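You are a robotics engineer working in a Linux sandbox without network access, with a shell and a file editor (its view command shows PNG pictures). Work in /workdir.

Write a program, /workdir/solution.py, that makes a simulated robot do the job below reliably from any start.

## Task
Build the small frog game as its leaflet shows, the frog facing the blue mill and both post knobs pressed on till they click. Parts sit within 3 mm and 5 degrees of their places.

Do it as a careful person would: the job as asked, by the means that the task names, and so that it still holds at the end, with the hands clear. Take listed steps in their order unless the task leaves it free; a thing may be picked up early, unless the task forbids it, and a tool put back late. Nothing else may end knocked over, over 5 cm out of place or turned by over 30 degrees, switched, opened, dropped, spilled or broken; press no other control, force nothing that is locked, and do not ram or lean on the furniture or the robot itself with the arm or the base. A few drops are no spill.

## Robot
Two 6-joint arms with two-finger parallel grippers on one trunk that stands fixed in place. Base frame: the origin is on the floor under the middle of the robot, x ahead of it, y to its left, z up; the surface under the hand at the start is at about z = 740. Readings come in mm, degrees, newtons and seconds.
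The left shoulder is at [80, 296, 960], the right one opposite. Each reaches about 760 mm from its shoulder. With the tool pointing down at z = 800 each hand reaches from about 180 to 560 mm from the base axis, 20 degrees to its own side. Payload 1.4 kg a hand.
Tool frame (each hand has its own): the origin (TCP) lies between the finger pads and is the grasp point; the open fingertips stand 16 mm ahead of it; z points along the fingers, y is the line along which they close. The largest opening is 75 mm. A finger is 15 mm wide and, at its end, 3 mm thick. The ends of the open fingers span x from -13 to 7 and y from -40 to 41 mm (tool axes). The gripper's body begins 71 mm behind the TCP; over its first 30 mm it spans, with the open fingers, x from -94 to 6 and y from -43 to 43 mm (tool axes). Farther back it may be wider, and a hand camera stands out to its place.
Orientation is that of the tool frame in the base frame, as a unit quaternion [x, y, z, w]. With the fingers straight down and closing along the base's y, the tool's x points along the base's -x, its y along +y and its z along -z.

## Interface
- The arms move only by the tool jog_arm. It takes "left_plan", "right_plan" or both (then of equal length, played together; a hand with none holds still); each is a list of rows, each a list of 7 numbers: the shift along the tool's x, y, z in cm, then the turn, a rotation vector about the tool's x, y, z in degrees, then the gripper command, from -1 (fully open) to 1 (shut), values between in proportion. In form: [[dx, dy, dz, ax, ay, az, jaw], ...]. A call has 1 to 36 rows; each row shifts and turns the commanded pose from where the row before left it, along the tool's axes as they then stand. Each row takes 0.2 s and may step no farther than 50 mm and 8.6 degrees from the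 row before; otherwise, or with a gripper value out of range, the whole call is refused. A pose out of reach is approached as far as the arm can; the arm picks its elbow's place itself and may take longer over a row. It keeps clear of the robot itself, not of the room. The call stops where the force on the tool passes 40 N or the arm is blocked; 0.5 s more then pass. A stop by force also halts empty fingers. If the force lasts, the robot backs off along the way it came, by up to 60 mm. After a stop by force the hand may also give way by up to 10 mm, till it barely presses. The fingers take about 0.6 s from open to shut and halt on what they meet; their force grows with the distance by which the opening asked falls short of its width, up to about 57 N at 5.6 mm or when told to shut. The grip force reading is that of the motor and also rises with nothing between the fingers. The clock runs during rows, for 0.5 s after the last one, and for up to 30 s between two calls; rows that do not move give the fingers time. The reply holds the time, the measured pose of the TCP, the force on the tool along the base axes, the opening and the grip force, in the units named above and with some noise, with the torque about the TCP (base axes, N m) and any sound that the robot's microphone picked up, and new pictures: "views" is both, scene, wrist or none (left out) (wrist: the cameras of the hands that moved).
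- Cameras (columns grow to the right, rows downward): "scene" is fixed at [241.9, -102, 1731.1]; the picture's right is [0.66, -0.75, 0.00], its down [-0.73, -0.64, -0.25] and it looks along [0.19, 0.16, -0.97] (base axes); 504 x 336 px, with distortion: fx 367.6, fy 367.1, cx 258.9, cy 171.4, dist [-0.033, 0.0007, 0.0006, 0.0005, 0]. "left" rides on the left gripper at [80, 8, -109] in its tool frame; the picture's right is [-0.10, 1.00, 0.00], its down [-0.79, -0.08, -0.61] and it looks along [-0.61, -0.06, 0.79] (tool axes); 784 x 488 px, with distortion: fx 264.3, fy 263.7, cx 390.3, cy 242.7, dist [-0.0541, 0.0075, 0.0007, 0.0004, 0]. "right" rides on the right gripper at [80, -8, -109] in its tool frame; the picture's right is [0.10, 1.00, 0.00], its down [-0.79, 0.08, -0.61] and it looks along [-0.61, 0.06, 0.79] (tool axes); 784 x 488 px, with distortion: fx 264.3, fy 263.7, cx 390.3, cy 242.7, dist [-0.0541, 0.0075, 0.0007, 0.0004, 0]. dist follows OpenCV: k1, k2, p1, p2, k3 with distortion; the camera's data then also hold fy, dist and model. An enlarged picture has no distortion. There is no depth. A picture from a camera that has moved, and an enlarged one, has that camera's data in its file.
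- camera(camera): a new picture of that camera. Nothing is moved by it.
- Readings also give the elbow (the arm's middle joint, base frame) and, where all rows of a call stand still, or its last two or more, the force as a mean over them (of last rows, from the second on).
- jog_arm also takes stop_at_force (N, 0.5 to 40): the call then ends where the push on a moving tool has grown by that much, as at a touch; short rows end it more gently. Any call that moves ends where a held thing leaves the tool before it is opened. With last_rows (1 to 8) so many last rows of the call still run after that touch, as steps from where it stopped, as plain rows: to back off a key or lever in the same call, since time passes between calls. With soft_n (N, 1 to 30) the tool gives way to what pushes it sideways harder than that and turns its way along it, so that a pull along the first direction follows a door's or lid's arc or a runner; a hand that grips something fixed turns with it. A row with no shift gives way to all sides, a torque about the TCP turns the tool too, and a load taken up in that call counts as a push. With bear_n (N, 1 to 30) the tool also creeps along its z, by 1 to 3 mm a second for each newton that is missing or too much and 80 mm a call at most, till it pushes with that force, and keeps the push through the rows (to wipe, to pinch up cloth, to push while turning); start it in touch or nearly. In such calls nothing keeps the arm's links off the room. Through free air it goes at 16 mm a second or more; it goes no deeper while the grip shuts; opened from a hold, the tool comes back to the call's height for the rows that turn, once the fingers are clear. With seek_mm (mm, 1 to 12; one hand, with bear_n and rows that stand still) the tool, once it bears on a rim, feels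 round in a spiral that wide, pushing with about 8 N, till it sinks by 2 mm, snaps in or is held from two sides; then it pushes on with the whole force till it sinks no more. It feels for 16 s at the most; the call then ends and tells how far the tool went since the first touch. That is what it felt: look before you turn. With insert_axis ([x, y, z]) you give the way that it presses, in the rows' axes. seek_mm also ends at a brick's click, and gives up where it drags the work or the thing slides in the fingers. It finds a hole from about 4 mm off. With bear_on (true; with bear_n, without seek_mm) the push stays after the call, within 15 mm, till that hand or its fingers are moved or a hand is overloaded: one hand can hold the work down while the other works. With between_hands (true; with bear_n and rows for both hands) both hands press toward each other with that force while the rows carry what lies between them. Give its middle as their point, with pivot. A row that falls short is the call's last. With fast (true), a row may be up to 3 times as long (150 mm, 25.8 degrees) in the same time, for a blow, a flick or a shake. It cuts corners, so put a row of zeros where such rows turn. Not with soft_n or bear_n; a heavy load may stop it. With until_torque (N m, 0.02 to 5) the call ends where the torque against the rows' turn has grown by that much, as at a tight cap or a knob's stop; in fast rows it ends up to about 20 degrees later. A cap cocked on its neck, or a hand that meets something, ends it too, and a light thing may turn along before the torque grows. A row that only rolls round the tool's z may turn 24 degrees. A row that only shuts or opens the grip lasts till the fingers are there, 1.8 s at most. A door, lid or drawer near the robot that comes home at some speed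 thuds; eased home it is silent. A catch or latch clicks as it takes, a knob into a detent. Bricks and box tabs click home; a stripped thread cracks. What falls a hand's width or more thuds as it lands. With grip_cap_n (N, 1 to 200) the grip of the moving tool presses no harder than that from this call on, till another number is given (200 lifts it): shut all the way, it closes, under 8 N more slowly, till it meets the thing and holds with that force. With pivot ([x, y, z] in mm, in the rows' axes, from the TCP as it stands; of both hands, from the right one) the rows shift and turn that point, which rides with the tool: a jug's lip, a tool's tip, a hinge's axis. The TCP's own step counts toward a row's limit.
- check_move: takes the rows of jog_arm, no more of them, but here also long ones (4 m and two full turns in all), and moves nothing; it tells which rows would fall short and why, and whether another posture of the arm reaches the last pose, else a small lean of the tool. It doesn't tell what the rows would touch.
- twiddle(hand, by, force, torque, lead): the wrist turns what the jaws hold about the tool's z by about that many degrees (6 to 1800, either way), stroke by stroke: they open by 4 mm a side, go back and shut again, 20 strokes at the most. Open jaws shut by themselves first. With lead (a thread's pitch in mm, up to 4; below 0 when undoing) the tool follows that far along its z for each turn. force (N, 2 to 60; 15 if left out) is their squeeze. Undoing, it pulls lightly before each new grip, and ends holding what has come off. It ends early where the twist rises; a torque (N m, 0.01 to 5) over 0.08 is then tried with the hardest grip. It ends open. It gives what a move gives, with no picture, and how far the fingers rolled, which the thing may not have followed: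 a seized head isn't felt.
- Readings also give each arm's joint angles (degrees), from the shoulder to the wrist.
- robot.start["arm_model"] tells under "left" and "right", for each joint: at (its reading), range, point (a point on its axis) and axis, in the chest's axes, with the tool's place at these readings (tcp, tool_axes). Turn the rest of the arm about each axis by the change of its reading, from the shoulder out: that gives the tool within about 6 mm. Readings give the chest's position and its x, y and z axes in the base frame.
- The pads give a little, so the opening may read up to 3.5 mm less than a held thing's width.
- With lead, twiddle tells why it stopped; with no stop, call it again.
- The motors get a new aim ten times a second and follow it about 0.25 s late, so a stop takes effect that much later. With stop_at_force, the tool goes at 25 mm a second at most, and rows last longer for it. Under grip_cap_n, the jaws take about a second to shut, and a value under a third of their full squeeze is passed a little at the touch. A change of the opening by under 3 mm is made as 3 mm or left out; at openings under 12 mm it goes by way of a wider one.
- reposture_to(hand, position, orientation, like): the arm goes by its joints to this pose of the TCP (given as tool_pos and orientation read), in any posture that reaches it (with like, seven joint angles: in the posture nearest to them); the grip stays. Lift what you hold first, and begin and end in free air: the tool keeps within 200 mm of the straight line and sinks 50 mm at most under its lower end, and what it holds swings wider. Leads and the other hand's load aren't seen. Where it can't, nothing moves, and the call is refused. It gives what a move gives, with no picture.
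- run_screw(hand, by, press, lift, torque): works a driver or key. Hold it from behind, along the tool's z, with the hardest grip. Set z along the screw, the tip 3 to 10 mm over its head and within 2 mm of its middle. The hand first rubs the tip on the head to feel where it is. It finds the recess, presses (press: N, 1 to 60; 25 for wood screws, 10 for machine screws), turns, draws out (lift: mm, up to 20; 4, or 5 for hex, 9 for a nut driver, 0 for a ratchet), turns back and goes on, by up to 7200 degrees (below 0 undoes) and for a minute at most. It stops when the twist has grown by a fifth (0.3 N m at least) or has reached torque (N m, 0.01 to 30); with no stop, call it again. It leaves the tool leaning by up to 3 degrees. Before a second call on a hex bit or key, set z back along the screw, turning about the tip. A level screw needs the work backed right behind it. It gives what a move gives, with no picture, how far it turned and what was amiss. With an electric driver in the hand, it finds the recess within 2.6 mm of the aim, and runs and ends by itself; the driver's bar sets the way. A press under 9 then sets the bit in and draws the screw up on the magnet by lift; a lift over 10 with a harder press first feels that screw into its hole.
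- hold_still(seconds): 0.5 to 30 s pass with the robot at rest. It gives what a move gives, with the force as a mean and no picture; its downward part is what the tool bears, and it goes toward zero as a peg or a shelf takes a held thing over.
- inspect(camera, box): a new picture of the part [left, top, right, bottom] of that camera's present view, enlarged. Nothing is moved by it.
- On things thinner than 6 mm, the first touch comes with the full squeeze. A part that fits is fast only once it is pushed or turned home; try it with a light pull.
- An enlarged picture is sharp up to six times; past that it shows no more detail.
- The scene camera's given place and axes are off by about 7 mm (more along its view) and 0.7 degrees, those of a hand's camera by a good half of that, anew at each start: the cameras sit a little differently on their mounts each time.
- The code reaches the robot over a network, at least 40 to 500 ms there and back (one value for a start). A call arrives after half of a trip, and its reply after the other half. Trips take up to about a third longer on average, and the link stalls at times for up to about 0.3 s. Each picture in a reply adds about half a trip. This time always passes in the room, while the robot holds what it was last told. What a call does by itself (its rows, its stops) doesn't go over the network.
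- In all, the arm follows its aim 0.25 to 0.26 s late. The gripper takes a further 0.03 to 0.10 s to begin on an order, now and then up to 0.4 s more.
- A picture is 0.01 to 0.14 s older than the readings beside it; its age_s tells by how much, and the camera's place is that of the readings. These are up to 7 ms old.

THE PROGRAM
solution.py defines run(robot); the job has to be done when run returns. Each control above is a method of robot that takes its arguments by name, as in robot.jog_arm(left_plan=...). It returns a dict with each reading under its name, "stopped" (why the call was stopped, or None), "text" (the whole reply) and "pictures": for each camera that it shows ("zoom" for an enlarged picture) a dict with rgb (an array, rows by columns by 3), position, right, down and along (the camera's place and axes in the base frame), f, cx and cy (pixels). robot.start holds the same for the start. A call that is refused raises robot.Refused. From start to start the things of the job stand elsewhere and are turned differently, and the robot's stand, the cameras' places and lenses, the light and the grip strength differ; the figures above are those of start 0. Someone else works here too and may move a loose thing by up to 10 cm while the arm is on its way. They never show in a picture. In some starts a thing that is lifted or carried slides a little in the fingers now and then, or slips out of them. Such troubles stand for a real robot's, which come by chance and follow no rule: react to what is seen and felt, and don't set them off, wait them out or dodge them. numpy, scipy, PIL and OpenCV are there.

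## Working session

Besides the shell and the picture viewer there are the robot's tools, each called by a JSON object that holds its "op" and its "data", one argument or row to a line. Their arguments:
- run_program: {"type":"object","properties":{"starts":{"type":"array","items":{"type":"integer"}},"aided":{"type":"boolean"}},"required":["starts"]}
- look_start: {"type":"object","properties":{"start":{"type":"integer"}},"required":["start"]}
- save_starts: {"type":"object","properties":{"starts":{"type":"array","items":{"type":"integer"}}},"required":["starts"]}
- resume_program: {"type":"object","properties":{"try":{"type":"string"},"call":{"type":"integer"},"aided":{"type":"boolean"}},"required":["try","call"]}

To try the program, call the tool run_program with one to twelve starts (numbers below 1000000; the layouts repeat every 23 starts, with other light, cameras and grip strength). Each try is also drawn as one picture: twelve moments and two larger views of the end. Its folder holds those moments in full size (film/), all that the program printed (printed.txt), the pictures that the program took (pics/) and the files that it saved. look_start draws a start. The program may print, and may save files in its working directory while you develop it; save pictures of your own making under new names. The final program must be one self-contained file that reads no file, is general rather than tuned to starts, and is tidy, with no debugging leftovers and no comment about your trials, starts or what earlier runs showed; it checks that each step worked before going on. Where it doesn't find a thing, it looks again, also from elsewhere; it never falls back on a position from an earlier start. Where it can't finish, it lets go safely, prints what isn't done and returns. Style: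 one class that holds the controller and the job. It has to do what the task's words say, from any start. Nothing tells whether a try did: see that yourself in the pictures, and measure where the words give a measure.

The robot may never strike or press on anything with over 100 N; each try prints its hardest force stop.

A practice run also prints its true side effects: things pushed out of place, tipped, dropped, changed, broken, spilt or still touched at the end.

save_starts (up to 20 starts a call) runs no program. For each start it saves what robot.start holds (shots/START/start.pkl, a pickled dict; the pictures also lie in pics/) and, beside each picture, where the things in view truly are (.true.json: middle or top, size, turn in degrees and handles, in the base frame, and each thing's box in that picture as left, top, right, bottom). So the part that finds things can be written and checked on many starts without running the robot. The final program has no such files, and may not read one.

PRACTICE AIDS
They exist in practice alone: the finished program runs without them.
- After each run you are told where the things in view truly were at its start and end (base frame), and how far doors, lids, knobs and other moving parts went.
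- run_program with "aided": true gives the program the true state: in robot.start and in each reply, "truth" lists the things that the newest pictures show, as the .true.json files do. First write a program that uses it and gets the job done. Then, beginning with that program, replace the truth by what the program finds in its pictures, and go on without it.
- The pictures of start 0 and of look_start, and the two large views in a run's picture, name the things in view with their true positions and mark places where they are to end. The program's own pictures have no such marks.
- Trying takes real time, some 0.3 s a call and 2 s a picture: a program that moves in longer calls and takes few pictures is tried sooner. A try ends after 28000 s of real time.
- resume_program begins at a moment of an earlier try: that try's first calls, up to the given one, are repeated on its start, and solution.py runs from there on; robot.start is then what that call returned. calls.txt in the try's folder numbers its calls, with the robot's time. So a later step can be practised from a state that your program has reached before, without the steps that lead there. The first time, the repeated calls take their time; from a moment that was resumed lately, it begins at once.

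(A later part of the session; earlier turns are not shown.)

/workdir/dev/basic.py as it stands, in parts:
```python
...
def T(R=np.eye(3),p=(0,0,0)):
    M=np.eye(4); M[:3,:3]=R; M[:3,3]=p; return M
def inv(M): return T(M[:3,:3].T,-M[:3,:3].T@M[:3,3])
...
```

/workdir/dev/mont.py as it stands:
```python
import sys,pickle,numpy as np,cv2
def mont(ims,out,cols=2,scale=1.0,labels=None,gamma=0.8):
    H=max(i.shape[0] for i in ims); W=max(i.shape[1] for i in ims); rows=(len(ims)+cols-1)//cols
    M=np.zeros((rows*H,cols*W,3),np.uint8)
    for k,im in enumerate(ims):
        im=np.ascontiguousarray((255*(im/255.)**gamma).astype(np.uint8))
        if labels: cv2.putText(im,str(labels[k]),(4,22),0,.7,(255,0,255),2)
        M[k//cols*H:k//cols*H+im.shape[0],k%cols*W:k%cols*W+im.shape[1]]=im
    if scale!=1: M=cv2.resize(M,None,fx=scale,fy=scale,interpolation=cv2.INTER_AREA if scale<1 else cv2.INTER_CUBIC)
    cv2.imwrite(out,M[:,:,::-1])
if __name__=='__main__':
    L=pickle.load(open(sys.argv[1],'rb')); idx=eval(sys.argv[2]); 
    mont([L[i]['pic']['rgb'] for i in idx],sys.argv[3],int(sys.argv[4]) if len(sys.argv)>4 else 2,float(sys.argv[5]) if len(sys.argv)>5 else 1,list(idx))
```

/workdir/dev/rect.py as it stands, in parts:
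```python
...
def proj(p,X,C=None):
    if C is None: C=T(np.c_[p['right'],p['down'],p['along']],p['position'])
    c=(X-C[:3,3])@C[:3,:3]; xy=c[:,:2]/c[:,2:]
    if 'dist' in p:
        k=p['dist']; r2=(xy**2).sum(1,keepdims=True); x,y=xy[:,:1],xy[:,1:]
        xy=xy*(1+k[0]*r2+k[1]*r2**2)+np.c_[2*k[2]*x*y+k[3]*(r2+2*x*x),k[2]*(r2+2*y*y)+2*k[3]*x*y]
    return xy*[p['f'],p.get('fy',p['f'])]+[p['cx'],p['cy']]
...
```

View /workdir/pics/a.png

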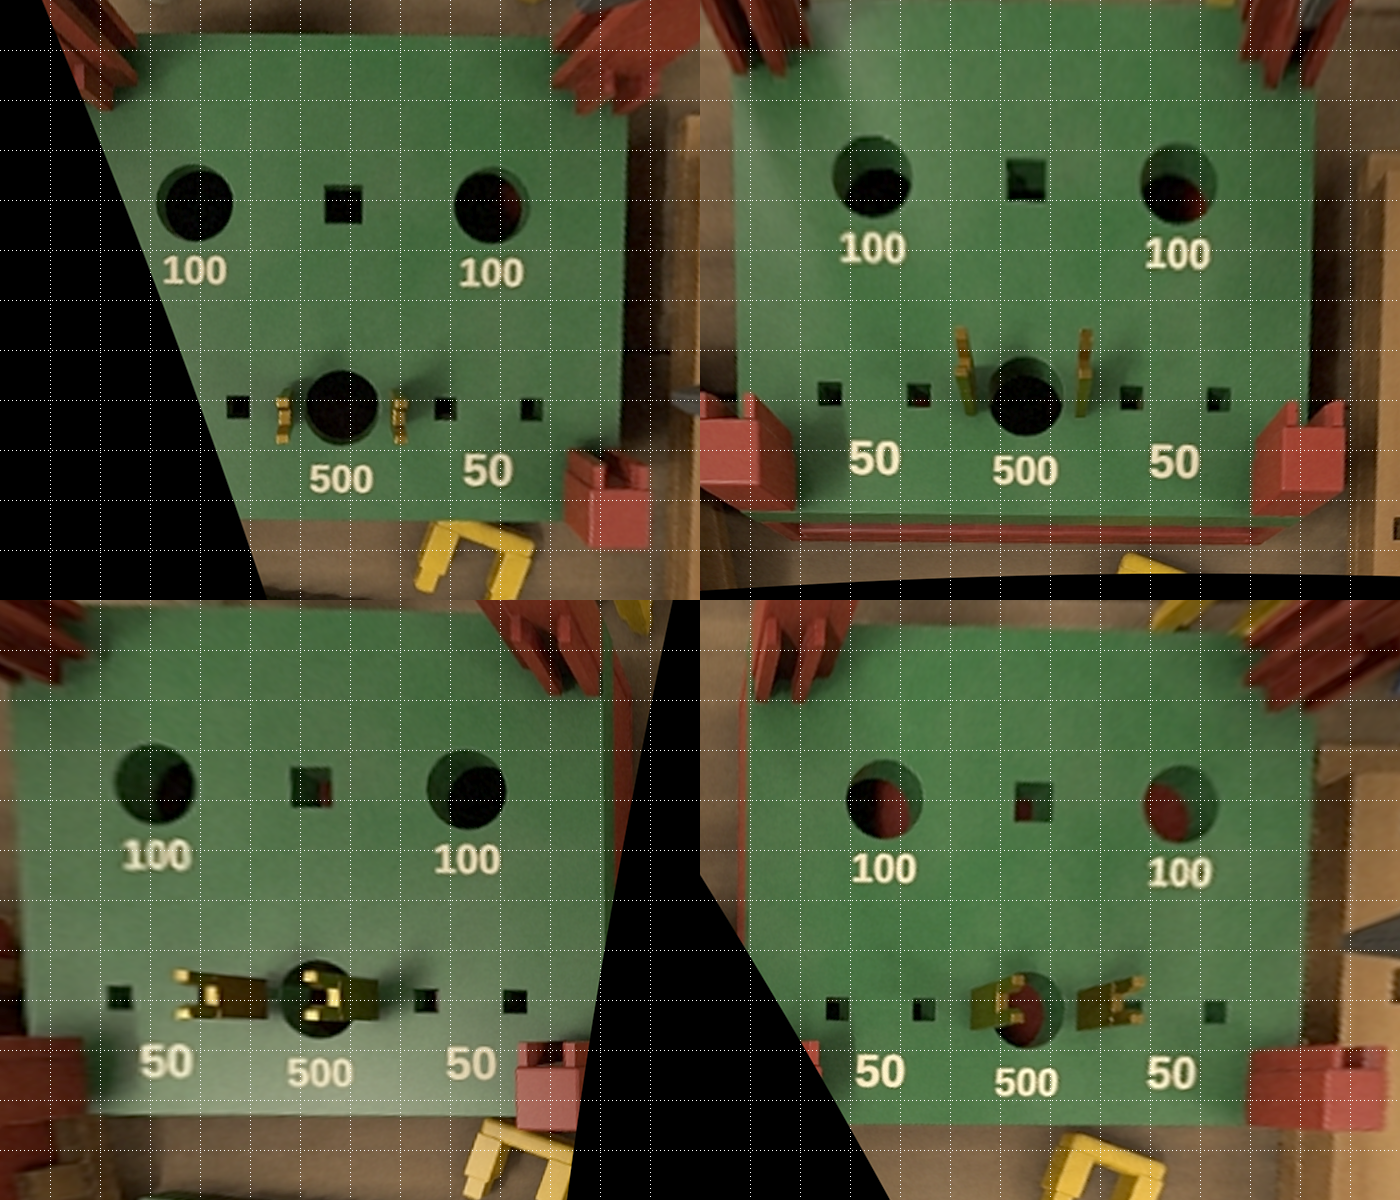

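```bash
mkdir -p /workdir/src; cd /workdir; cat > src/a_math.py <<'E'
"""Builds the small frog game in the leaflet's order.

Every part and the game's base are described by a model made of convex pieces. The hand cameras
fit these models to the edges in their pictures, which tells where the hand, the part in it and the
part's seat truly are. Lengths are in mm and angles in degrees; a pose is a 4 x 4 matrix.
"""
import itertools
from types import SimpleNamespace as Record

import cv2
import numpy as np
from scipy import ndimage
from scipy.spatial import ConvexHull
from scipy.spatial.transform import Rotation

X, Y, Z = np.eye(3)


# ---------------------------------------------------------------- poses

def turn(vector):
    """Rotation matrix (or a stack of them) of a rotation vector in degrees."""
    return Rotation.from_rotvec(np.array(vector, float), degrees=True).as_matrix()


def turn_of(matrix):
    """Rotation vector in degrees of a rotation matrix or a pose."""
    return Rotation.from_matrix(np.array(matrix[..., :3, :3])).as_rotvec(degrees=True)


def pose(place=(0, 0, 0), axes=np.eye(3)):
    out = np.zeros(np.broadcast_shapes(np.shape(place)[:-1], np.shape(axes)[:-2]) + (4, 4))
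    out[..., :3, :3], out[..., :3, 3], out[..., 3, 3] = axes, place, 1
    return out


def spin(vector):
    return pose(axes=turn(vector))


def inverse(m):
    axes = np.swapaxes(m[..., :3, :3], -1, -2)
    return pose(-(axes @ m[..., :3, 3:])[..., 0], axes)


def carry(m, points):
    """The points, given in the frame of a pose (or of each of a stack), in the outer frame."""
    points = np.asarray(points, float)
    if points.ndim == 1:
        return m[..., :3, :3] @ points + m[..., :3, 3]
    return points @ np.swapaxes(m[..., :3, :3], -1, -2) + m[..., None, :3, 3]


def norm(v):
    return np.linalg.norm(v, axis=-1)


def unit(v):
    return v / np.maximum(norm(v), 1e-9)[..., None]


def offset(a, b):
    """Shift and turn that take pose a to pose b, in the outer axes, as six numbers."""
    return np.concatenate([b[..., :3, 3] - a[..., :3, 3],
                           turn_of(b[..., :3, :3] @ np.swapaxes(a[..., :3, :3], -1, -2))], -1)


def moved(m, step):
    """The pose after a shift and a turn about its own origin, both in the outer axes."""
    step = np.asarray(step, float)
    return pose(m[..., :3, 3] + step[..., :3], turn(step[..., 3:]) @ m[..., :3, :3])


def apart(a, b):
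    """Distance and angle between two poses."""
    step = offset(a, b)
    return norm(step[..., :3]), norm(step[..., 3:])


def between(a, b, shares):
    return moved(a, np.asarray(shares)[..., None] * offset(a, b))


def raised(m, height):
    return pose(height * Z) @ m

E
cat > src/b_shapes.py <<'E'

# ---------------------------------------------------------------- shapes

GREEN, RED, YELLOW, BLUE, CREAM, WOOD, DARK, WHITE, PLAIN = range(9)


def convex(points, colour, fillet=0.0):
    """The convex hull of the points as a piece: its face planes and the edges between them."""
    points = np.array(points, float)
    hull = ConvexHull(points)
    _, first, face = np.unique(hull.equations.round(4) + 0.0, axis=0, return_index=True, return_inverse=True)
    face, planes = face.ravel(), hull.equations[first]
    edges = np.array([(*sorted(np.delete(hull.simplices[i], k)), face[i], face[j])
                      for i, beside in enumerate(hull.neighbors) for k, j in enumerate(beside) if face[i] < face[j]])
    return Record(points=points, planes=planes, colour=colour, fillet=fillet, oval=None, ends=points[edges[:, :2]],
                  sides=planes[edges[:, 2:], :3], triangles=points[hull.simplices])


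def block(xs, ys, zs, colour, fillet=0.0, frame=np.eye(4)):
    return convex(carry(frame, list(itertools.product(xs, ys, zs))), colour, fillet)


def prism(outline, axis, ends, colour, fillet=0.0):
    """A convex outline drawn out along one axis."""
    return convex([np.insert(np.array(p, float), axis, end) for p in outline for end in ends], colour, fillet)


def ring(radius, count):
    angles = np.arange(count) * 2 * np.pi / count
    return radius * np.c_[np.cos(angles), np.sin(angles)]


def lathe(profile, axis, middle, colour, count=20):
    """A turned piece; the profile lists (radius, height along the axis)."""
    return convex([np.insert(p + middle, axis, height) for radius, height in profile for p in ring(radius, count)], colour)


def oval(middle, radii, colour):
    """An ellipsoid: a coarse hull stands for its body, while its outline is worked out exactly."""
    ball = [(*p, np.sin(a)) for a in np.radians([-60, -30, 0, 30, 60]) for p in ring(np.cos(a), 10)] + [Z, -Z]
    piece = convex(np.array(ball) * radii + middle, colour)
    piece.oval, piece.ends, piece.sides = (np.array(middle, float), np.array(radii, float)), piece.ends[:0], piece.sides[:0]
    return piece


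def rim(outline, height, colour):
    """The rim of a hole in a top face; the outline runs anticlockwise."""
    a = np.c_[outline, np.full(len(outline), height)]
    b = np.roll(a, -1, 0)
    return Record(ends=np.stack([a, b], 1), sides=np.stack([a * 0 + Z, unit(np.cross(Z, b - a))], 1), colour=colour, fillet=0.0)


def square(x, y, side):
    return np.array([(-1, -1), (1, -1), (1, 1), (-1, 1)]) * side / 2 + (x, y)


def shape(pieces, rims=()):
    """Pieces joined to one model, with their planes and edges stacked for fast use."""
    drawn = [*pieces, *rims]
    counts = [len(p.ends) for p in drawn]
    corners = np.vstack([p.points for p in pieces])
    low, high = corners.min(0), corners.max(0)
    return Record(pieces=pieces, corners=corners, low=low, high=high, middle=(low + high) / 2,
                  radius=norm(corners - (low + high) / 2).max(),
                  ends=np.vstack([p.ends for p in drawn]), sides=np.vstack([p.sides for p in drawn]),
                  colour=np.repeat([p.colour for p in drawn], counts), fillet=np.repeat([p.fillet for p in drawn], counts),
                  hole=np.repeat(np.arange(len(drawn)) >= len(pieces), counts),
                  balls=np.array([(*p.points.mean(0), norm(p.points - p.points.mean(0)).max()) for p in pieces]),
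                  field=None, skin=None)


def hidden(model, eye, points):
    """Which of the points the model hides from the eye (all in the model's frame)."""
    rays = points - eye
    ways = unit(rays)
    to_balls = model.balls[:, :3] - eye
    passing = (to_balls ** 2).sum(1) - (ways @ to_balls.T) ** 2 < model.balls[:, 3] ** 2
    out = np.zeros(len(points), bool)
    for piece, near in zip(model.pieces, passing.T):
        which = np.flatnonzero(near & ~out)
        if len(which):
            slope = rays[which] @ piece.planes[:, :3].T
            at = -(piece.planes[:, :3] @ eye + piece.planes[:, 3] + 0.08 + 0.33 * piece.fillet) / (slope + 1e-12)
            enter, leave = np.where(slope < 0, at, 0).max(1), np.where(slope < 0, 1, at).min(1)
            out[which] = enter < np.minimum(leave, 1)
    return out


def outline(model, eye, spacing):
    """Points on the edges that the model shows to the eye: outer contours, creases and hole rims."""
    facing = (model.sides * unit(eye - model.ends.mean(1))[:, None]).sum(2)
    bend = (model.sides[:, 0] * model.sides[:, 1]).sum(1)
    contour = (facing.max(1) > 0) & (facing.min(1) <= 0) & ~model.hole
    crease = (facing.min(1) > 0.08) & (bend < 0.6) & ~model.hole | model.hole & (facing[:, 0] > 0.15)
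    edges = np.flatnonzero(contour | crease)
    spans = model.ends[edges, 1] - model.ends[edges, 0]
    lengths = norm(spans)
    counts = np.diff(np.round(np.r_[0, np.cumsum(lengths)] / spacing)).astype(int)
    k = np.repeat(np.arange(len(edges)), counts)
    shares = (np.arange(len(k)) - np.repeat(np.cumsum(counts) - counts, counts) + 0.5) / counts[k]
    e = edges[k]
    trim = np.minimum(model.fillet[e] / lengths[k], 0.3)
    points = model.ends[e, 0] + spans[k] * (trim + shares * (1 - 2 * trim))[:, None]
    ridge = model.sides[e].sum(1)
    across = unit(np.cross(spans[k], points - eye))
    across *= np.sign((across * np.where(model.hole[e, None], model.sides[e, 1], ridge)).sum(1) + 1e-9)[:, None]
    points += model.fillet[e, None] * (np.where(contour[e, None], across, unit(ridge)) - ridge / (1 + bend[e, None]))
    found = [(points, across, model.colour[e], np.where(model.hole[e], 2, contour[e]))]
    for piece in model.pieces:
        if piece.oval:
            middle, radii = piece.oval
            toward = (eye - middle) / radii
            far = norm(toward)
            first = unit(np.cross(toward, (0.31, 0.57, 0.76)))
            count = max(6, int(2 * np.pi * radii.mean() / spacing))
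            ball = toward / far ** 2 + ring(np.sqrt(max(1 - far ** -2, 0)), count) @ [first, np.cross(toward / far, first)]
            found.append((middle + ball * radii, unit(ball / radii), np.full(count, piece.colour), np.ones(count, int)))
    points, across, colours, kinds = (np.concatenate(column) for column in zip(*found))
    seen = ~hidden(model, eye, points)
    return Record(points=points[seen], across=across[seen], colour=colours[seen], kind=kinds[seen])

E
cat > src/d_vision.py <<'E'

# ---------------------------------------------------------------- pictures

def project(view, points):
    """Pixels of points that are given in the camera's frame."""
    xy = points[..., :2] / np.maximum(points[..., 2:], 1.0)
    if view.dist is not None:
        k1, k2, p1, p2 = view.dist[:4]
        x, y = xy[..., :1], xy[..., 1:]
        r2 = np.minimum(x * x + y * y, 5)
        xy = xy * (1 + k1 * r2 + k2 * r2 * r2) + np.concatenate(
            [2 * p1 * x * y + p2 * (r2 + 2 * x * x), p1 * (r2 + 2 * y * y) + 2 * p2 * x * y], -1)
    return xy * view.focal + view.centre


def rays_of(view, pixels):
    """Directions, in the camera's frame, that the pixels look along."""
    pixels = np.asarray(pixels, float)
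    rays = np.concatenate([(pixels - view.centre) / view.focal, np.ones_like(pixels[..., :1])], -1)
    for _ in range(8):
        rays[..., :2] += (pixels - project(view, rays)) / view.focal
    return unit(rays)


def within(view, pixels, margin=0):
    return ((pixels >= margin) & (pixels <= view.size - 1 - margin)).all(-1)


def sample(image, pixels):
    """The image's values at an array (n, m, 2) of pixels."""
    return cv2.remap(image, pixels.astype(np.float32), None, cv2.INTER_LINEAR, borderMode=cv2.BORDER_REPLICATE)


def ramp(value, low, high):
    return np.clip((value - low) / (high - low), 0, 1)


def likeness(rgb):
    """How well each colour of the kit fits each of these values, from 0 to 1, along a new last axis."""
    r, g, b = np.moveaxis(np.log(rgb + 5), -1, 0)
    warm, cold, light = r - g, b - g, rgb.max(-1)
    return np.stack([
        ramp(warm, 0.0, -0.12) * ramp(cold, 0.05, -0.05),
        ramp(warm, 0.42, 0.58) * ramp(cold, -0.62, -0.42),
        ramp(cold, -0.62, -0.88) * ramp(warm, 0.85, 0.65) * ramp(warm, -0.25, -0.1),
        ramp(cold, 0.08, 0.22) * ramp(warm, -0.05, -0.18),
        ramp(warm, 0.2, 0.14) * ramp(warm, -0.06, 0.0) * ramp(cold, -0.62, -0.5) * ramp(cold, -0.1, -0.17) * ramp(light, 35, 65),
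        ramp(warm, 0.12, 0.18) * ramp(warm, 0.5, 0.4) * ramp(cold, -0.8, -0.65) * ramp(cold, -0.1, -0.2),
        ramp(cold, -0.35, -0.2) * ramp(cold, 0.25, 0.15) * ramp(light, 150, 110),
        ramp(warm, 0.2, 0.14) * ramp(warm, -0.1, -0.03) * ramp(cold, -0.3, -0.2) * ramp(light, 80, 120),
        np.full_like(warm, 0.5)], -1)


def make_view(picture, balance=np.ones(3)):
    rgb = picture["rgb"].astype(np.float32) * np.float32(balance)
    axes = np.c_[picture["right"], picture["down"], picture["along"]]
    return Record(rgb=cv2.GaussianBlur(rgb, (0, 0), 0.6), size=np.array(rgb.shape[1::-1]), dist=picture.get("dist"),
                  focal=np.array([picture["f"], picture.get("fy", picture["f"])]),
                  centre=np.array([picture["cx"], picture["cy"]]),
                  camera=pose(picture["position"], Rotation.from_matrix(axes).as_matrix()))


def visible_outline(view, model, at, others, count):
    """About so many outline points of the model, which lies at that pose in the camera's frame."""
    eye = inverse(at)[:3, 3]
    pixel = max(norm(eye - model.middle) - model.radius / 2, 40) / view.focal[0]
    line = outline(model, eye, max(2 * pixel, 16 * model.radius / count))
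    line.points, line.across = carry(at, line.points), line.across @ at[:3, :3].T
    keep = (line.points[:, 2] > 25) & within(view, project(view, line.points), 3)
    for other, other_at in others:
        back = inverse(other_at)
        keep[keep] = ~hidden(other, back[:3, 3], carry(back, line.points[keep]))
    return Record(**{key: value[keep] for key, value in vars(line).items()})


def find_edges(view, line, reach):
    """For each outline point, the three best edges of the picture across it, within reach pixels."""
    pixels = project(view, line.points)
    along = project(view, line.points + 0.05 * unit(np.cross(line.points, line.across))) - pixels
    normals = unit(along[:, ::-1] * (1, -1))
    normals *= np.sign((normals * (project(view, line.points + 0.05 * line.across) - pixels)).sum(1))[:, None]
    stride = max(0.5, reach / 16)
    side = int(np.ceil(2.0 / stride))
    steps = np.arange(-int(reach / stride) - side - 1, int(reach / stride) + side + 2) * stride
    track = pixels[:, None] + steps[None, :, None] * normals[:, None]
    profile = sum(sample(view.rgb, track + k * unit(along)[:, None]) for k in (-1, 0, 1)) / 3
    slope = ndimage.gaussian_filter1d(profile, max(0.7, 0.6 / stride), axis=1, order=1, mode="nearest")
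    slope = np.sqrt((slope ** 2).sum(2) + 2 * slope.var(2) * 3)[:, side:-side]
    inner, outer = profile[:, :-2 * side], profile[:, 2 * side:]
    contrast = np.log(outer + 12) - np.log(inner + 12)
    strength = np.sqrt((contrast ** 2).mean(2) + 3 * contrast.var(2))
    rows = np.arange(len(pixels))
    like_in, like_out = likeness(inner)[rows, :, line.colour], likeness(outer)[rows, :, line.colour]
    kind = line.kind[:, None]
    fits = np.where(kind == 1, like_in * (1 - 0.6 * like_out), np.where(
        kind == 2, like_in * (contrast.mean(2) < 0), 0.4 * np.minimum(like_in, like_out)))
    weight = (strength ** 2 / (strength ** 2 + 0.12 ** 2) * (0.04 + fits))[:, 1:-1]
    before, here, after = slope[:, :-2], slope[:, 1:-1], slope[:, 2:]
    weight *= (here > before) & (here >= after) & (here > 0.25 * ndimage.maximum_filter1d(here, 2 * side + 1, axis=1))
    places = steps[side + 1:-side - 1] + stride * np.clip(0.5 * (after - before) / (2 * here - before - after + 1e-6), -0.5, 0.5)
    best = np.argsort(-weight, 1)[:, :3]
    return Record(pixels=pixels, normals=normals, places=np.take_along_axis(places, best, 1),
                  weights=np.take_along_axis(weight, best, 1))


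def match_edges(view, points, edges, origin, spread):
    """Misses (pixels), weights and the misses' slopes with respect to a shift and turn about the origin."""
    pixels = project(view, points)
    misses = edges.places - ((pixels - edges.pixels) * edges.normals).sum(1)[:, None]
    weights = edges.weights / (1 + (misses / spread) ** 2) ** 2
    pick = np.arange(len(points)), weights.argmax(1)
    slopes = np.stack([((project(view, points + 0.01 * axis) - pixels) * edges.normals).sum(1) * 100 for axis in (X, Y, Z)], 1)
    return misses[pick], weights[pick], np.c_[slopes, np.radians(np.cross(points - origin, slopes))]


def fit(model, start, sights, slack, doubt=(30.0, 20.0), count=500):
    """Refines the model's pose on the edges in the sights, each (view, camera's pose, other models and poses).

    slack is how far (mm) the start may be off; doubt is how firmly it is kept (mm and degrees, or a
    6 x 6 information matrix). The result tells how well the outline matched and how sure the pose is.
    """
    prior = np.diag(np.repeat(doubt, 3) ** -2.0) if np.ndim(doubt) == 1 else doubt
    middle = pose(model.middle)
    at = start @ middle
    result = Record(pose=start, score=0.0, share=0.0, points=0, information=prior * 0)
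    finest = min(norm(at[:3, 3] - camera[:3, 3]) / view.focal[0] for view, camera, _ in sights)
    rounds = [slack * 0.45 ** k for k in range(8) if slack * 0.45 ** k > 3 * finest] + [3 * finest]
    for reach in rounds:
        found = []
        for view, camera, others in sights:
            back = inverse(camera)
            line = visible_outline(view, model, back @ at @ inverse(middle), [(m, back @ p) for m, p in others],
                                   count if reach == rounds[-1] else count // 2)
            if len(line.points) > 3:
                pixels = max(3.0, reach * view.focal[0] / norm(at[:3, 3] - camera[:3, 3]))
                found.append((view, back, carry(inverse(back @ at), line.points), find_edges(view, line, pixels), pixels, line))
        if not found:
            return result
        for narrow in (0.6, 0.45, 0.3, 0.22):
            information, pull, matched, total = np.zeros((6, 6)), np.zeros(6), 0.0, 0.0
            for view, back, points, edges, pixels, line in found:
                here, spread = back @ at, pixels * narrow
                misses, weights, slopes = match_edges(view, carry(here, points), edges, here[:3, 3], spread)
                slopes = (slopes.reshape(-1, 2, 3) @ back[:3, :3]).reshape(-1, 6)
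                trust = weights / spread ** 2 * min(0.5, 60 / len(points))
                information += slopes.T @ (slopes * trust[:, None])
                pull += slopes.T @ (misses * trust)
                matched += np.minimum(2.5 * weights, 1)[line.kind > 0].sum()
                total += (line.kind > 0).sum()
            at = moved(at, np.linalg.solve(information + prior, pull + prior @ offset(at, start @ middle)))
    return Record(pose=at @ inverse(middle), score=matched, share=matched / max(total, 1), points=total, information=information)

E
cat > dev/models.py <<'E'
P0=dict(deck=46,dt=14,bw=110,bd=95,px=88,py=73,fh=32,rh=90,pinx=99,piny=84,pinr=4,pintop=157,pinc=1.5,pinch=2,
 fy=28,fs=15,rx=58,ry=28,rr=14.5,my=-51,mr=14.5,s1=40.5,s2=74,ss=9,forkx=20,forkt=3,forkw=7.5,forkh=22,forktop=32,forkg=3,forkl=2,forkc=4,
 rib=8,slot=5,ribt=4,lead=2,leadh=5,sx=99,by=84,frib=30,srib=24,brib=84,lip=14,pf=.8,wall=8)
def base_model(p):
    p=Record(**p); d=p.deck; P=[block((-p.bw,p.bw),(-p.bd,p.bd),(d-p.dt,d),GREEN,.2),block((-p.bw,p.bw),(-p.bd+8,p.bd),(0,d-p.dt),RED,.5),block((-p.bw+p.wall,p.bw-p.wall),(-p.bd,-p.bd+8),(0,p.lip),RED,.5)]
    R=[rim(square(0,p.fy,p.fs),d,GREEN),rim(ring(p.mr,24)+(0,p.my),d,GREEN)]
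    for s in(-1,1):
        P+=[block((s*p.px,s*p.bw),(-p.bd,-p.py),(d,d+p.fh),RED,p.pf),block((s*p.px,s*p.bw),(p.py,p.bd),(d,d+p.rh),RED,p.pf),
            lathe([(p.pinr,d+p.rh),(p.pinr,p.pintop-p.pinch),(p.pinr-p.pinc,p.pintop)],2,(s*p.pinx,p.piny),WOOD,16),
            block((s*p.forkx,s*(p.forkx+p.forkt)),(p.my-p.forkw,p.my+p.forkw),(d,d+p.forkh),YELLOW)]
        for t in(-1,1):
            rb=lambda c,h:[(c+t*p.slot,d),(c+t*(p.slot+p.ribt),d),(c+t*(p.slot+p.ribt),d+h),(c+t*(p.slot+p.lead),d+h),(c+t*p.slot,d+h-p.leadh)]
            P+=[prism(rb(s*p.sx,p.frib),1,(-p.py,-p.py+p.rib),RED),prism(rb(s*p.sx,p.srib),1,(p.py-p.rib,p.py),RED),prism(rb(p.by,p.brib),0,(s*p.px,s*(p.px-p.rib)),RED),
                prism([(p.my+t*p.forkg,d+p.forkh),(p.my+t*p.forkw,d+p.forkh),(p.my+t*p.forkw,d+p.forktop),(p.my+t*(p.forkg+p.forkl),d+p.forktop),(p.my+t*p.forkg,d+p.forktop-p.forkc)],0,(s*p.forkx,s*(p.forkx+p.forkt)),YELLOW)]
        R+=[rim(ring(p.rr,24)+(s*p.rx,p.ry),d,GREEN),rim(square(s*p.s1,p.my,p.ss),d,GREEN),rim(square(s*p.s2,p.my,p.ss),d,GREEN)]
    return shape(P,R)
E
cat > dev/tools.py <<'E'
import sys,pickle,json,time,os; sys.path.insert(0,'dev')
from mont import mont
for f in ('a_math','b_shapes','d_vision'): exec(open(f'src/{f}.py').read())
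exec(open('dev/models.py').read())
np.set_printoptions(precision=2, suppress=True, linewidth=170)
def overlay(view,items,up=1,crop=None):
    im=np.clip(view.rgb,0,255).astype(np.uint8); im=cv2.resize(im,None,fx=up,fy=up,interpolation=cv2.INTER_CUBIC); allu=[]
    for m,at in items:
        l=visible_outline(view,m,at,[(a,b) for a,b in items if a is not m],2500); u=(project(view,l.points)+.5)*up-.5; allu.append(u)
        for (x,y),k in zip(u,l.kind): cv2.circle(im,(int(x*16),int(y*16)),8,[(0,255,255),(255,255,255),(255,128,255)][k],-1,cv2.LINE_AA,4)
    if crop is not None and len(allu[0]):
        lo=np.maximum(allu[0].min(0)-crop,0).astype(int); hi=(allu[0].max(0)+crop).astype(int); im=im[lo[1]:hi[1],lo[0]:hi[0]]
    return im
def groups(path,tags):
    L=pickle.load(open(path,'rb')); G=[]
    for i,l in enumerate(L):
        if l['box'] is None: G.append(Record(views=[],tag=l['tag'],hand=l['hand'],read=l['read'],i=i,path=path))
        G[-1].views.append(make_view(l['pic']))
    return [g for g in G if g.tag in tags]
E
cat > dev/t1.py <<'E'
exec(open('dev/tools.py').read())
m=base_model(P0); B=pose([455,-130,740],turn([0,0,-90])); ims=[]
for g in groups('runs/006_start22/log.pkl',['base']):
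    v=g.views[0]; t=time.time(); r=fit(m,B,[(v,v.camera,[])],25); r=fit(m,r.pose,[(v,v.camera,[])],10); print(g.i,offset(B,r.pose),r.share,r.points,time.time()-t)
    ims.append(overlay(v,[(m,inverse(v.camera)@r.pose)],2,20))
mont(ims,'pics/a.png',3,.8)
E
python3 dev/t1.py
```

```text
0 [ 9.44  2.96 -2.37 -0.13 -2.54 -0.4 ] 0.4884559003370322 474.0 0.05976510047912598
5 [ 9.84 10.19  2.82  1.2  -3.13 -0.23] 0.5185042361757908 629.0 0.07203149795532227
10 [12.01  6.66  2.39  1.02 -2.75 -0.4 ] 0.5342744253394974 554.0 0.0666804313659668
15 [ 7.16 12.57 -0.94  1.21 -2.02 -0.54] 0.6241818176233043 555.0 0.06693077087402344
20 [ 2.52 15.82  5.25  2.53 -2.26 -0.25] 0.5310386448226632 655.0 0.07087087631225586
25 [ 7.83 -0.09 -5.23 -0.07 -2.42 -0.63] 0.5182381196081339 583.0 0.0637059211730957
```

View /workdir/pics/a.png

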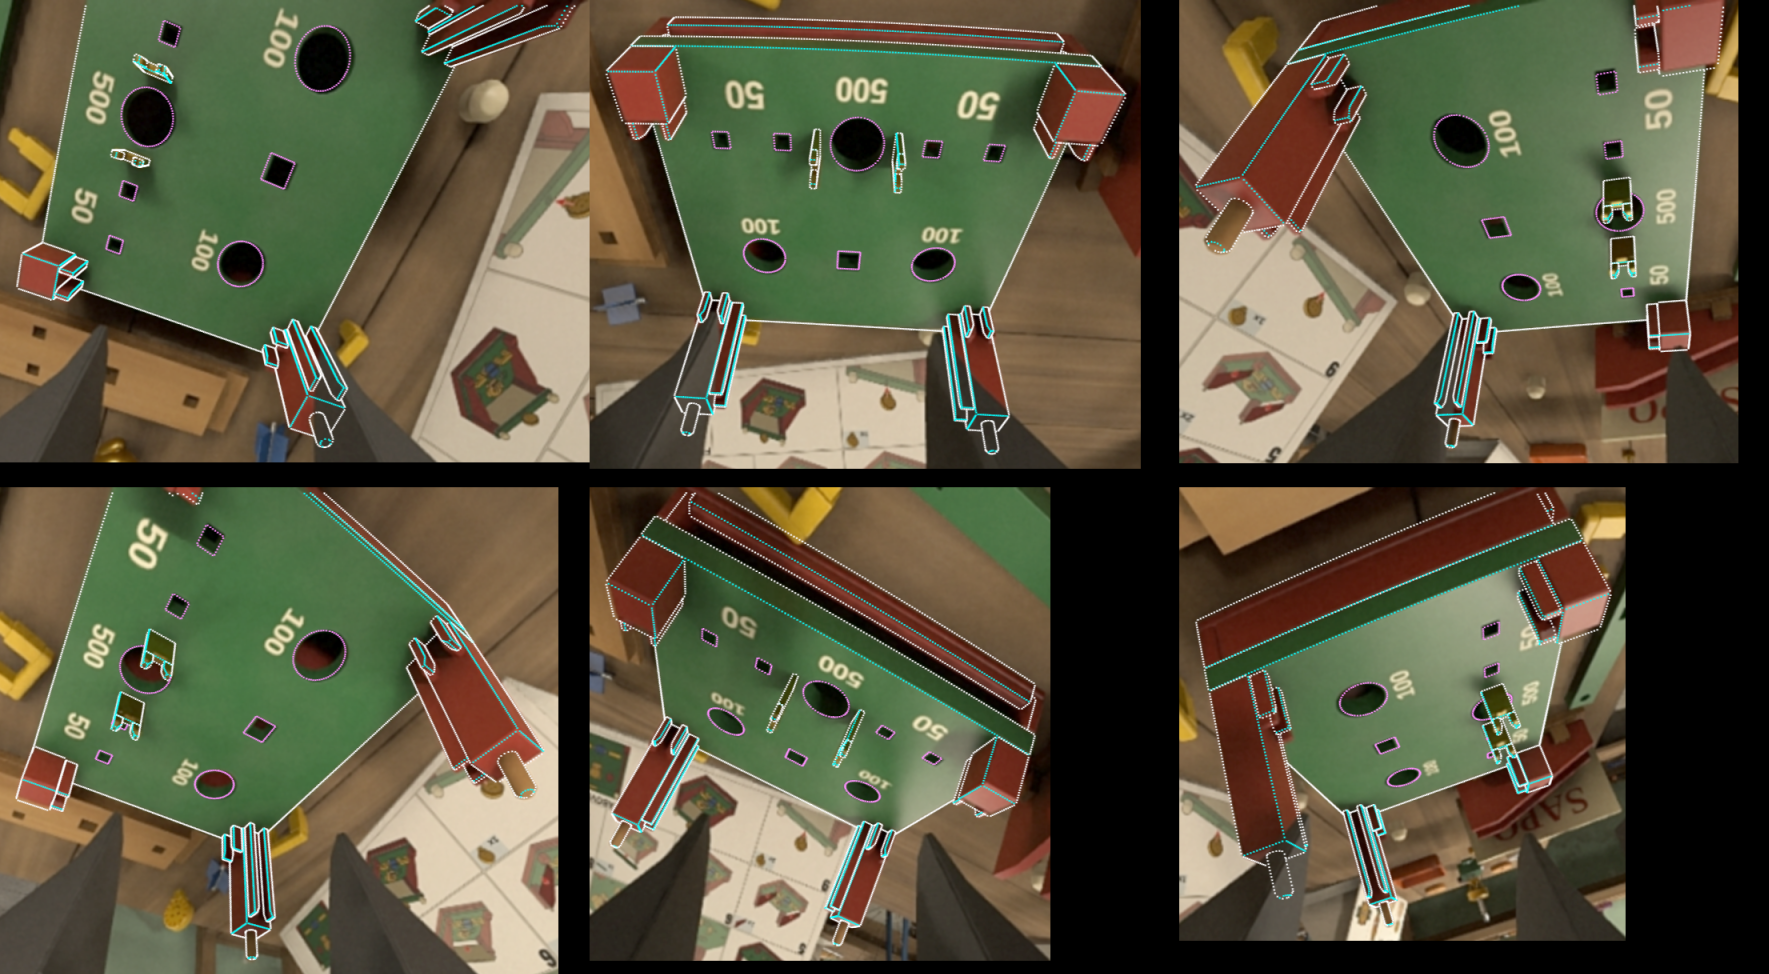

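```bash
cd /workdir; cat >> dev/tools.py <<'E'
from scipy.spatial import cKDTree
def bundle(build,P,free,G,reaches,sig=3.0,verbose=True,others=lambda g:[]):
    """G: groups with .views and .at (model in the camera frame)."""
    P=dict(P); Pst=dict(P); n=len(free)
    for reach in reaches:
        m=build(P); ms=[build({**P,k:P[k]+.1}) for k in free]; data=[]
        for gi,g in enumerate(G):
            eye=inverse(g.at)[:3,3]; l0=outline(m,eye,.25); t0=cKDTree(l0.points); D=[]
            ls=[outline(x,eye,.25) for x in ms]; ts=[cKDTree(np.c_[l.points,3*l.across]) for l in ls]
            for v in g.views:
                l=visible_outline(v,m,g.at,others(g),1500 if v.dist is not None else 2500)
                if len(l.points)<5: continue
                px=max(2.5,reach*v.focal[0]/norm(carry(g.at,m.middle))); e=find_edges(v,l,px); X0=carry(inverse(g.at),l.points); A0=l.across@g.at[:3,:3]
                dP=np.zeros((len(X0),n))
                for j,(lj,tj) in enumerate(zip(ls,ts)):
                    d,i=tj.query(np.c_[X0,3*A0]); dd=((lj.points[i]-X0)*A0).sum(1)/.1; dP[:,j]=np.where((d<.5)&(np.abs(dd)>.03),dd,0)
                data.append((gi,v,X0,A0,dP,e,px))
        dp=np.zeros(n)
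        for narrow in (.6,.45,.3,.22,.22):
            H=np.zeros((n+6*len(G),)*2); b=np.zeros(len(H)); res=[]
            for gi,v,X0,A0,dP,e,px in data:
                at=G[gi].at; mid=carry(at,m.middle); mi,w,J=match_edges(v,carry(at,X0+A0*(dP@dp)[:,None]),e,mid,px*narrow)
                Jp=(J[:,:3]*(A0@at[:3,:3].T)).sum(1)[:,None]*dP; J=np.c_[Jp,J]; ix=np.r_[np.arange(n),n+6*gi+np.arange(6)]; w2=w/(px*narrow)**2
                H[np.ix_(ix,ix)]+=J.T@(J*w2[:,None]); b[ix]+=J.T@(mi*w2); res.append(np.c_[mi*norm(mid)/v.focal[0],w])
            pr=np.r_[np.full(n,sig**-2.),np.full(6*len(G),.01)]; b[:n]-=pr[:n]*(dp+[P[k]-Pst[k] for k in free]); x=np.linalg.solve(H+np.diag(pr),b); dp+=x[:n]
            for gi,g in enumerate(G): g.at=moved(g.at@pose(m.middle),x[n+6*gi:n+6*gi+6])@pose(-m.middle)
        for k,d in zip(free,dp): P[k]=P[k]+d
        res=np.vstack(res)
    sd=np.sqrt(np.diag(np.linalg.inv(H+np.diag(pr))))
    if verbose: print('rms',np.sqrt((res[:,0]**2*res[:,1]).sum()/res[:,1].sum()).round(3),'w',res[:,1].mean().round(2),' '.join(f'{k}={P[k]:.2f}'+('?' if s>.15 else '') for k,s in zip(free,sd)))
    return P
E
cat > dev/t1.py <<'E'
exec(open('dev/tools.py').read())
m=base_model(P0); G=[]
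for path,tags,B in (('runs/006_start22/log.pkl',['base'],pose([455,-130,740],turn([0,0,-90]))),('runs/008_start10/log.pkl',['det'],pose([451,-151,740],turn([0,0,180])))):
  for g in groups(path,tags):
    v=g.views[0]; r=max((fit(m,moved(B,np.r_[np.random.randn(3)*8,0,0,0]),[(v,v.camera,[])],25) for _ in range(8)),key=lambda r:r.score); r=fit(m,r.pose,[(v,v.camera,[])],10); print(g.i,offset(B,r.pose),r.share)
    g.at=inverse(v.camera)@r.pose; g.B=B
    if r.share>.35: G.append(g)
free=[k for k in P0 if k not in('bw','pintop','pf')]
P=bundle(base_model,P0,free,G,[4,3,2]); P=bundle(base_model,P,free,G,[1.5,1,.7,.5])
pickle.dump((P,[(g.path,g.i,g.at,g.B) for g in G]),open('dev/base_fit.pkl','wb'))
m=base_model(P)
mont([overlay(G[i].views[j],[(m,G[i].at)]) for i,j in((1,1),(4,1),(7,1),(8,1),(10,1),(11,1))],'pics/a.png',2,1)
E
time python3 dev/t1.py
```

```text
0 [ 9.44  2.96 -2.37 -0.13 -2.54 -0.39] 0.48874781939451933
5 [ 9.85 10.19  2.82  1.19 -3.13 -0.23] 0.5178645913172487
10 [12.01  6.67  2.37  1.03 -2.76 -0.4 ] 0.5364220086716981
15 [ 7.16 12.57 -0.94  1.21 -2.02 -0.54] 0.6245975132957723
20 [ 2.51 15.82  5.26  2.52 -2.25 -0.25] 0.5314602316413329
25 [ 7.83 -0.08 -5.23 -0.07 -2.42 -0.63] 0.5190537599340831
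33 [ 2.77 -8.38 -6.83 -3.2  -2.03  1.37] 0.6550801590010789
35 [  2.65  -9.66 -10.89  -2.77  -1.93   2.46] 0.5981362726200111
37 [-2.84 -2.08 -8.69 -2.62 -1.37  3.26] 0.5690699678944677
39 [ 12.46 -10.7   -2.15  -3.3   -3.36   0.48] 0.6326762794198949
41 [17.41  3.41 -3.08 -0.47 -4.41  2.61] 0.5192360201898116
43 [ 9.17  2.3   7.26 -1.6  -2.77  0.56] 0.5779121472139697
45 [13.87  3.08  1.84 -1.98 -2.52  2.42] 0.6251254661591907
rms 0.182 w 0.39 deck=43.93 dt=13.71 bd=95.02 px=88.32 py=73.25 fh=29.89 rh=89.91 pinx=99.22 piny=84.14 pinr=4.02 pinc=2.40 pinch=2.71 fy=29.95 fs=15.11 rx=58.08 ry=29.95 rr=15.06 my=-50.09 mr=15.08 s1=41.09 s2=75.06 ss=9.18 forkx=19.19 forkt=3.76 forkw=7.92 forkh=19.83 forktop=29.16 forkg=3.03 forkl=1.94 forkc=3.01? rib=8.12 slot=4.54 ribt=4.87 lead=1.89 leadh=2.93 sx=99.15 by=84.17 frib=30.23 srib=27.34 brib=86.06 lip=13.98 wall=8.77
rms 0.183 w 0.33 deck=43.81 dt=13.70 bd=95.01 px=88.27 py=73.22 fh=29.90 rh=89.90 pinx=99.16 piny=84.06 pinr=4.03 pinc=2.53 pinch=2.85 fy=29.95 fs=15.15 rx=58.07 ry=29.95 rr=15.10 my=-50.10 mr=15.10 s1=41.09 s2=75.04 ss=9.19 forkx=19.12 forkt=3.85 forkw=7.93 forkh=19.90 forktop=29.12 forkg=3.03 forkl=1.94 forkc=3.00 rib=8.09 slot=4.54 ribt=4.88 lead=1.93 leadh=2.89 sx=99.12 by=84.11 frib=30.21 srib=30.11 brib=86.12 lip=13.93 wall=8.38
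real	2m8.938s
user	3m49.944s
sys	0m1.212s
```

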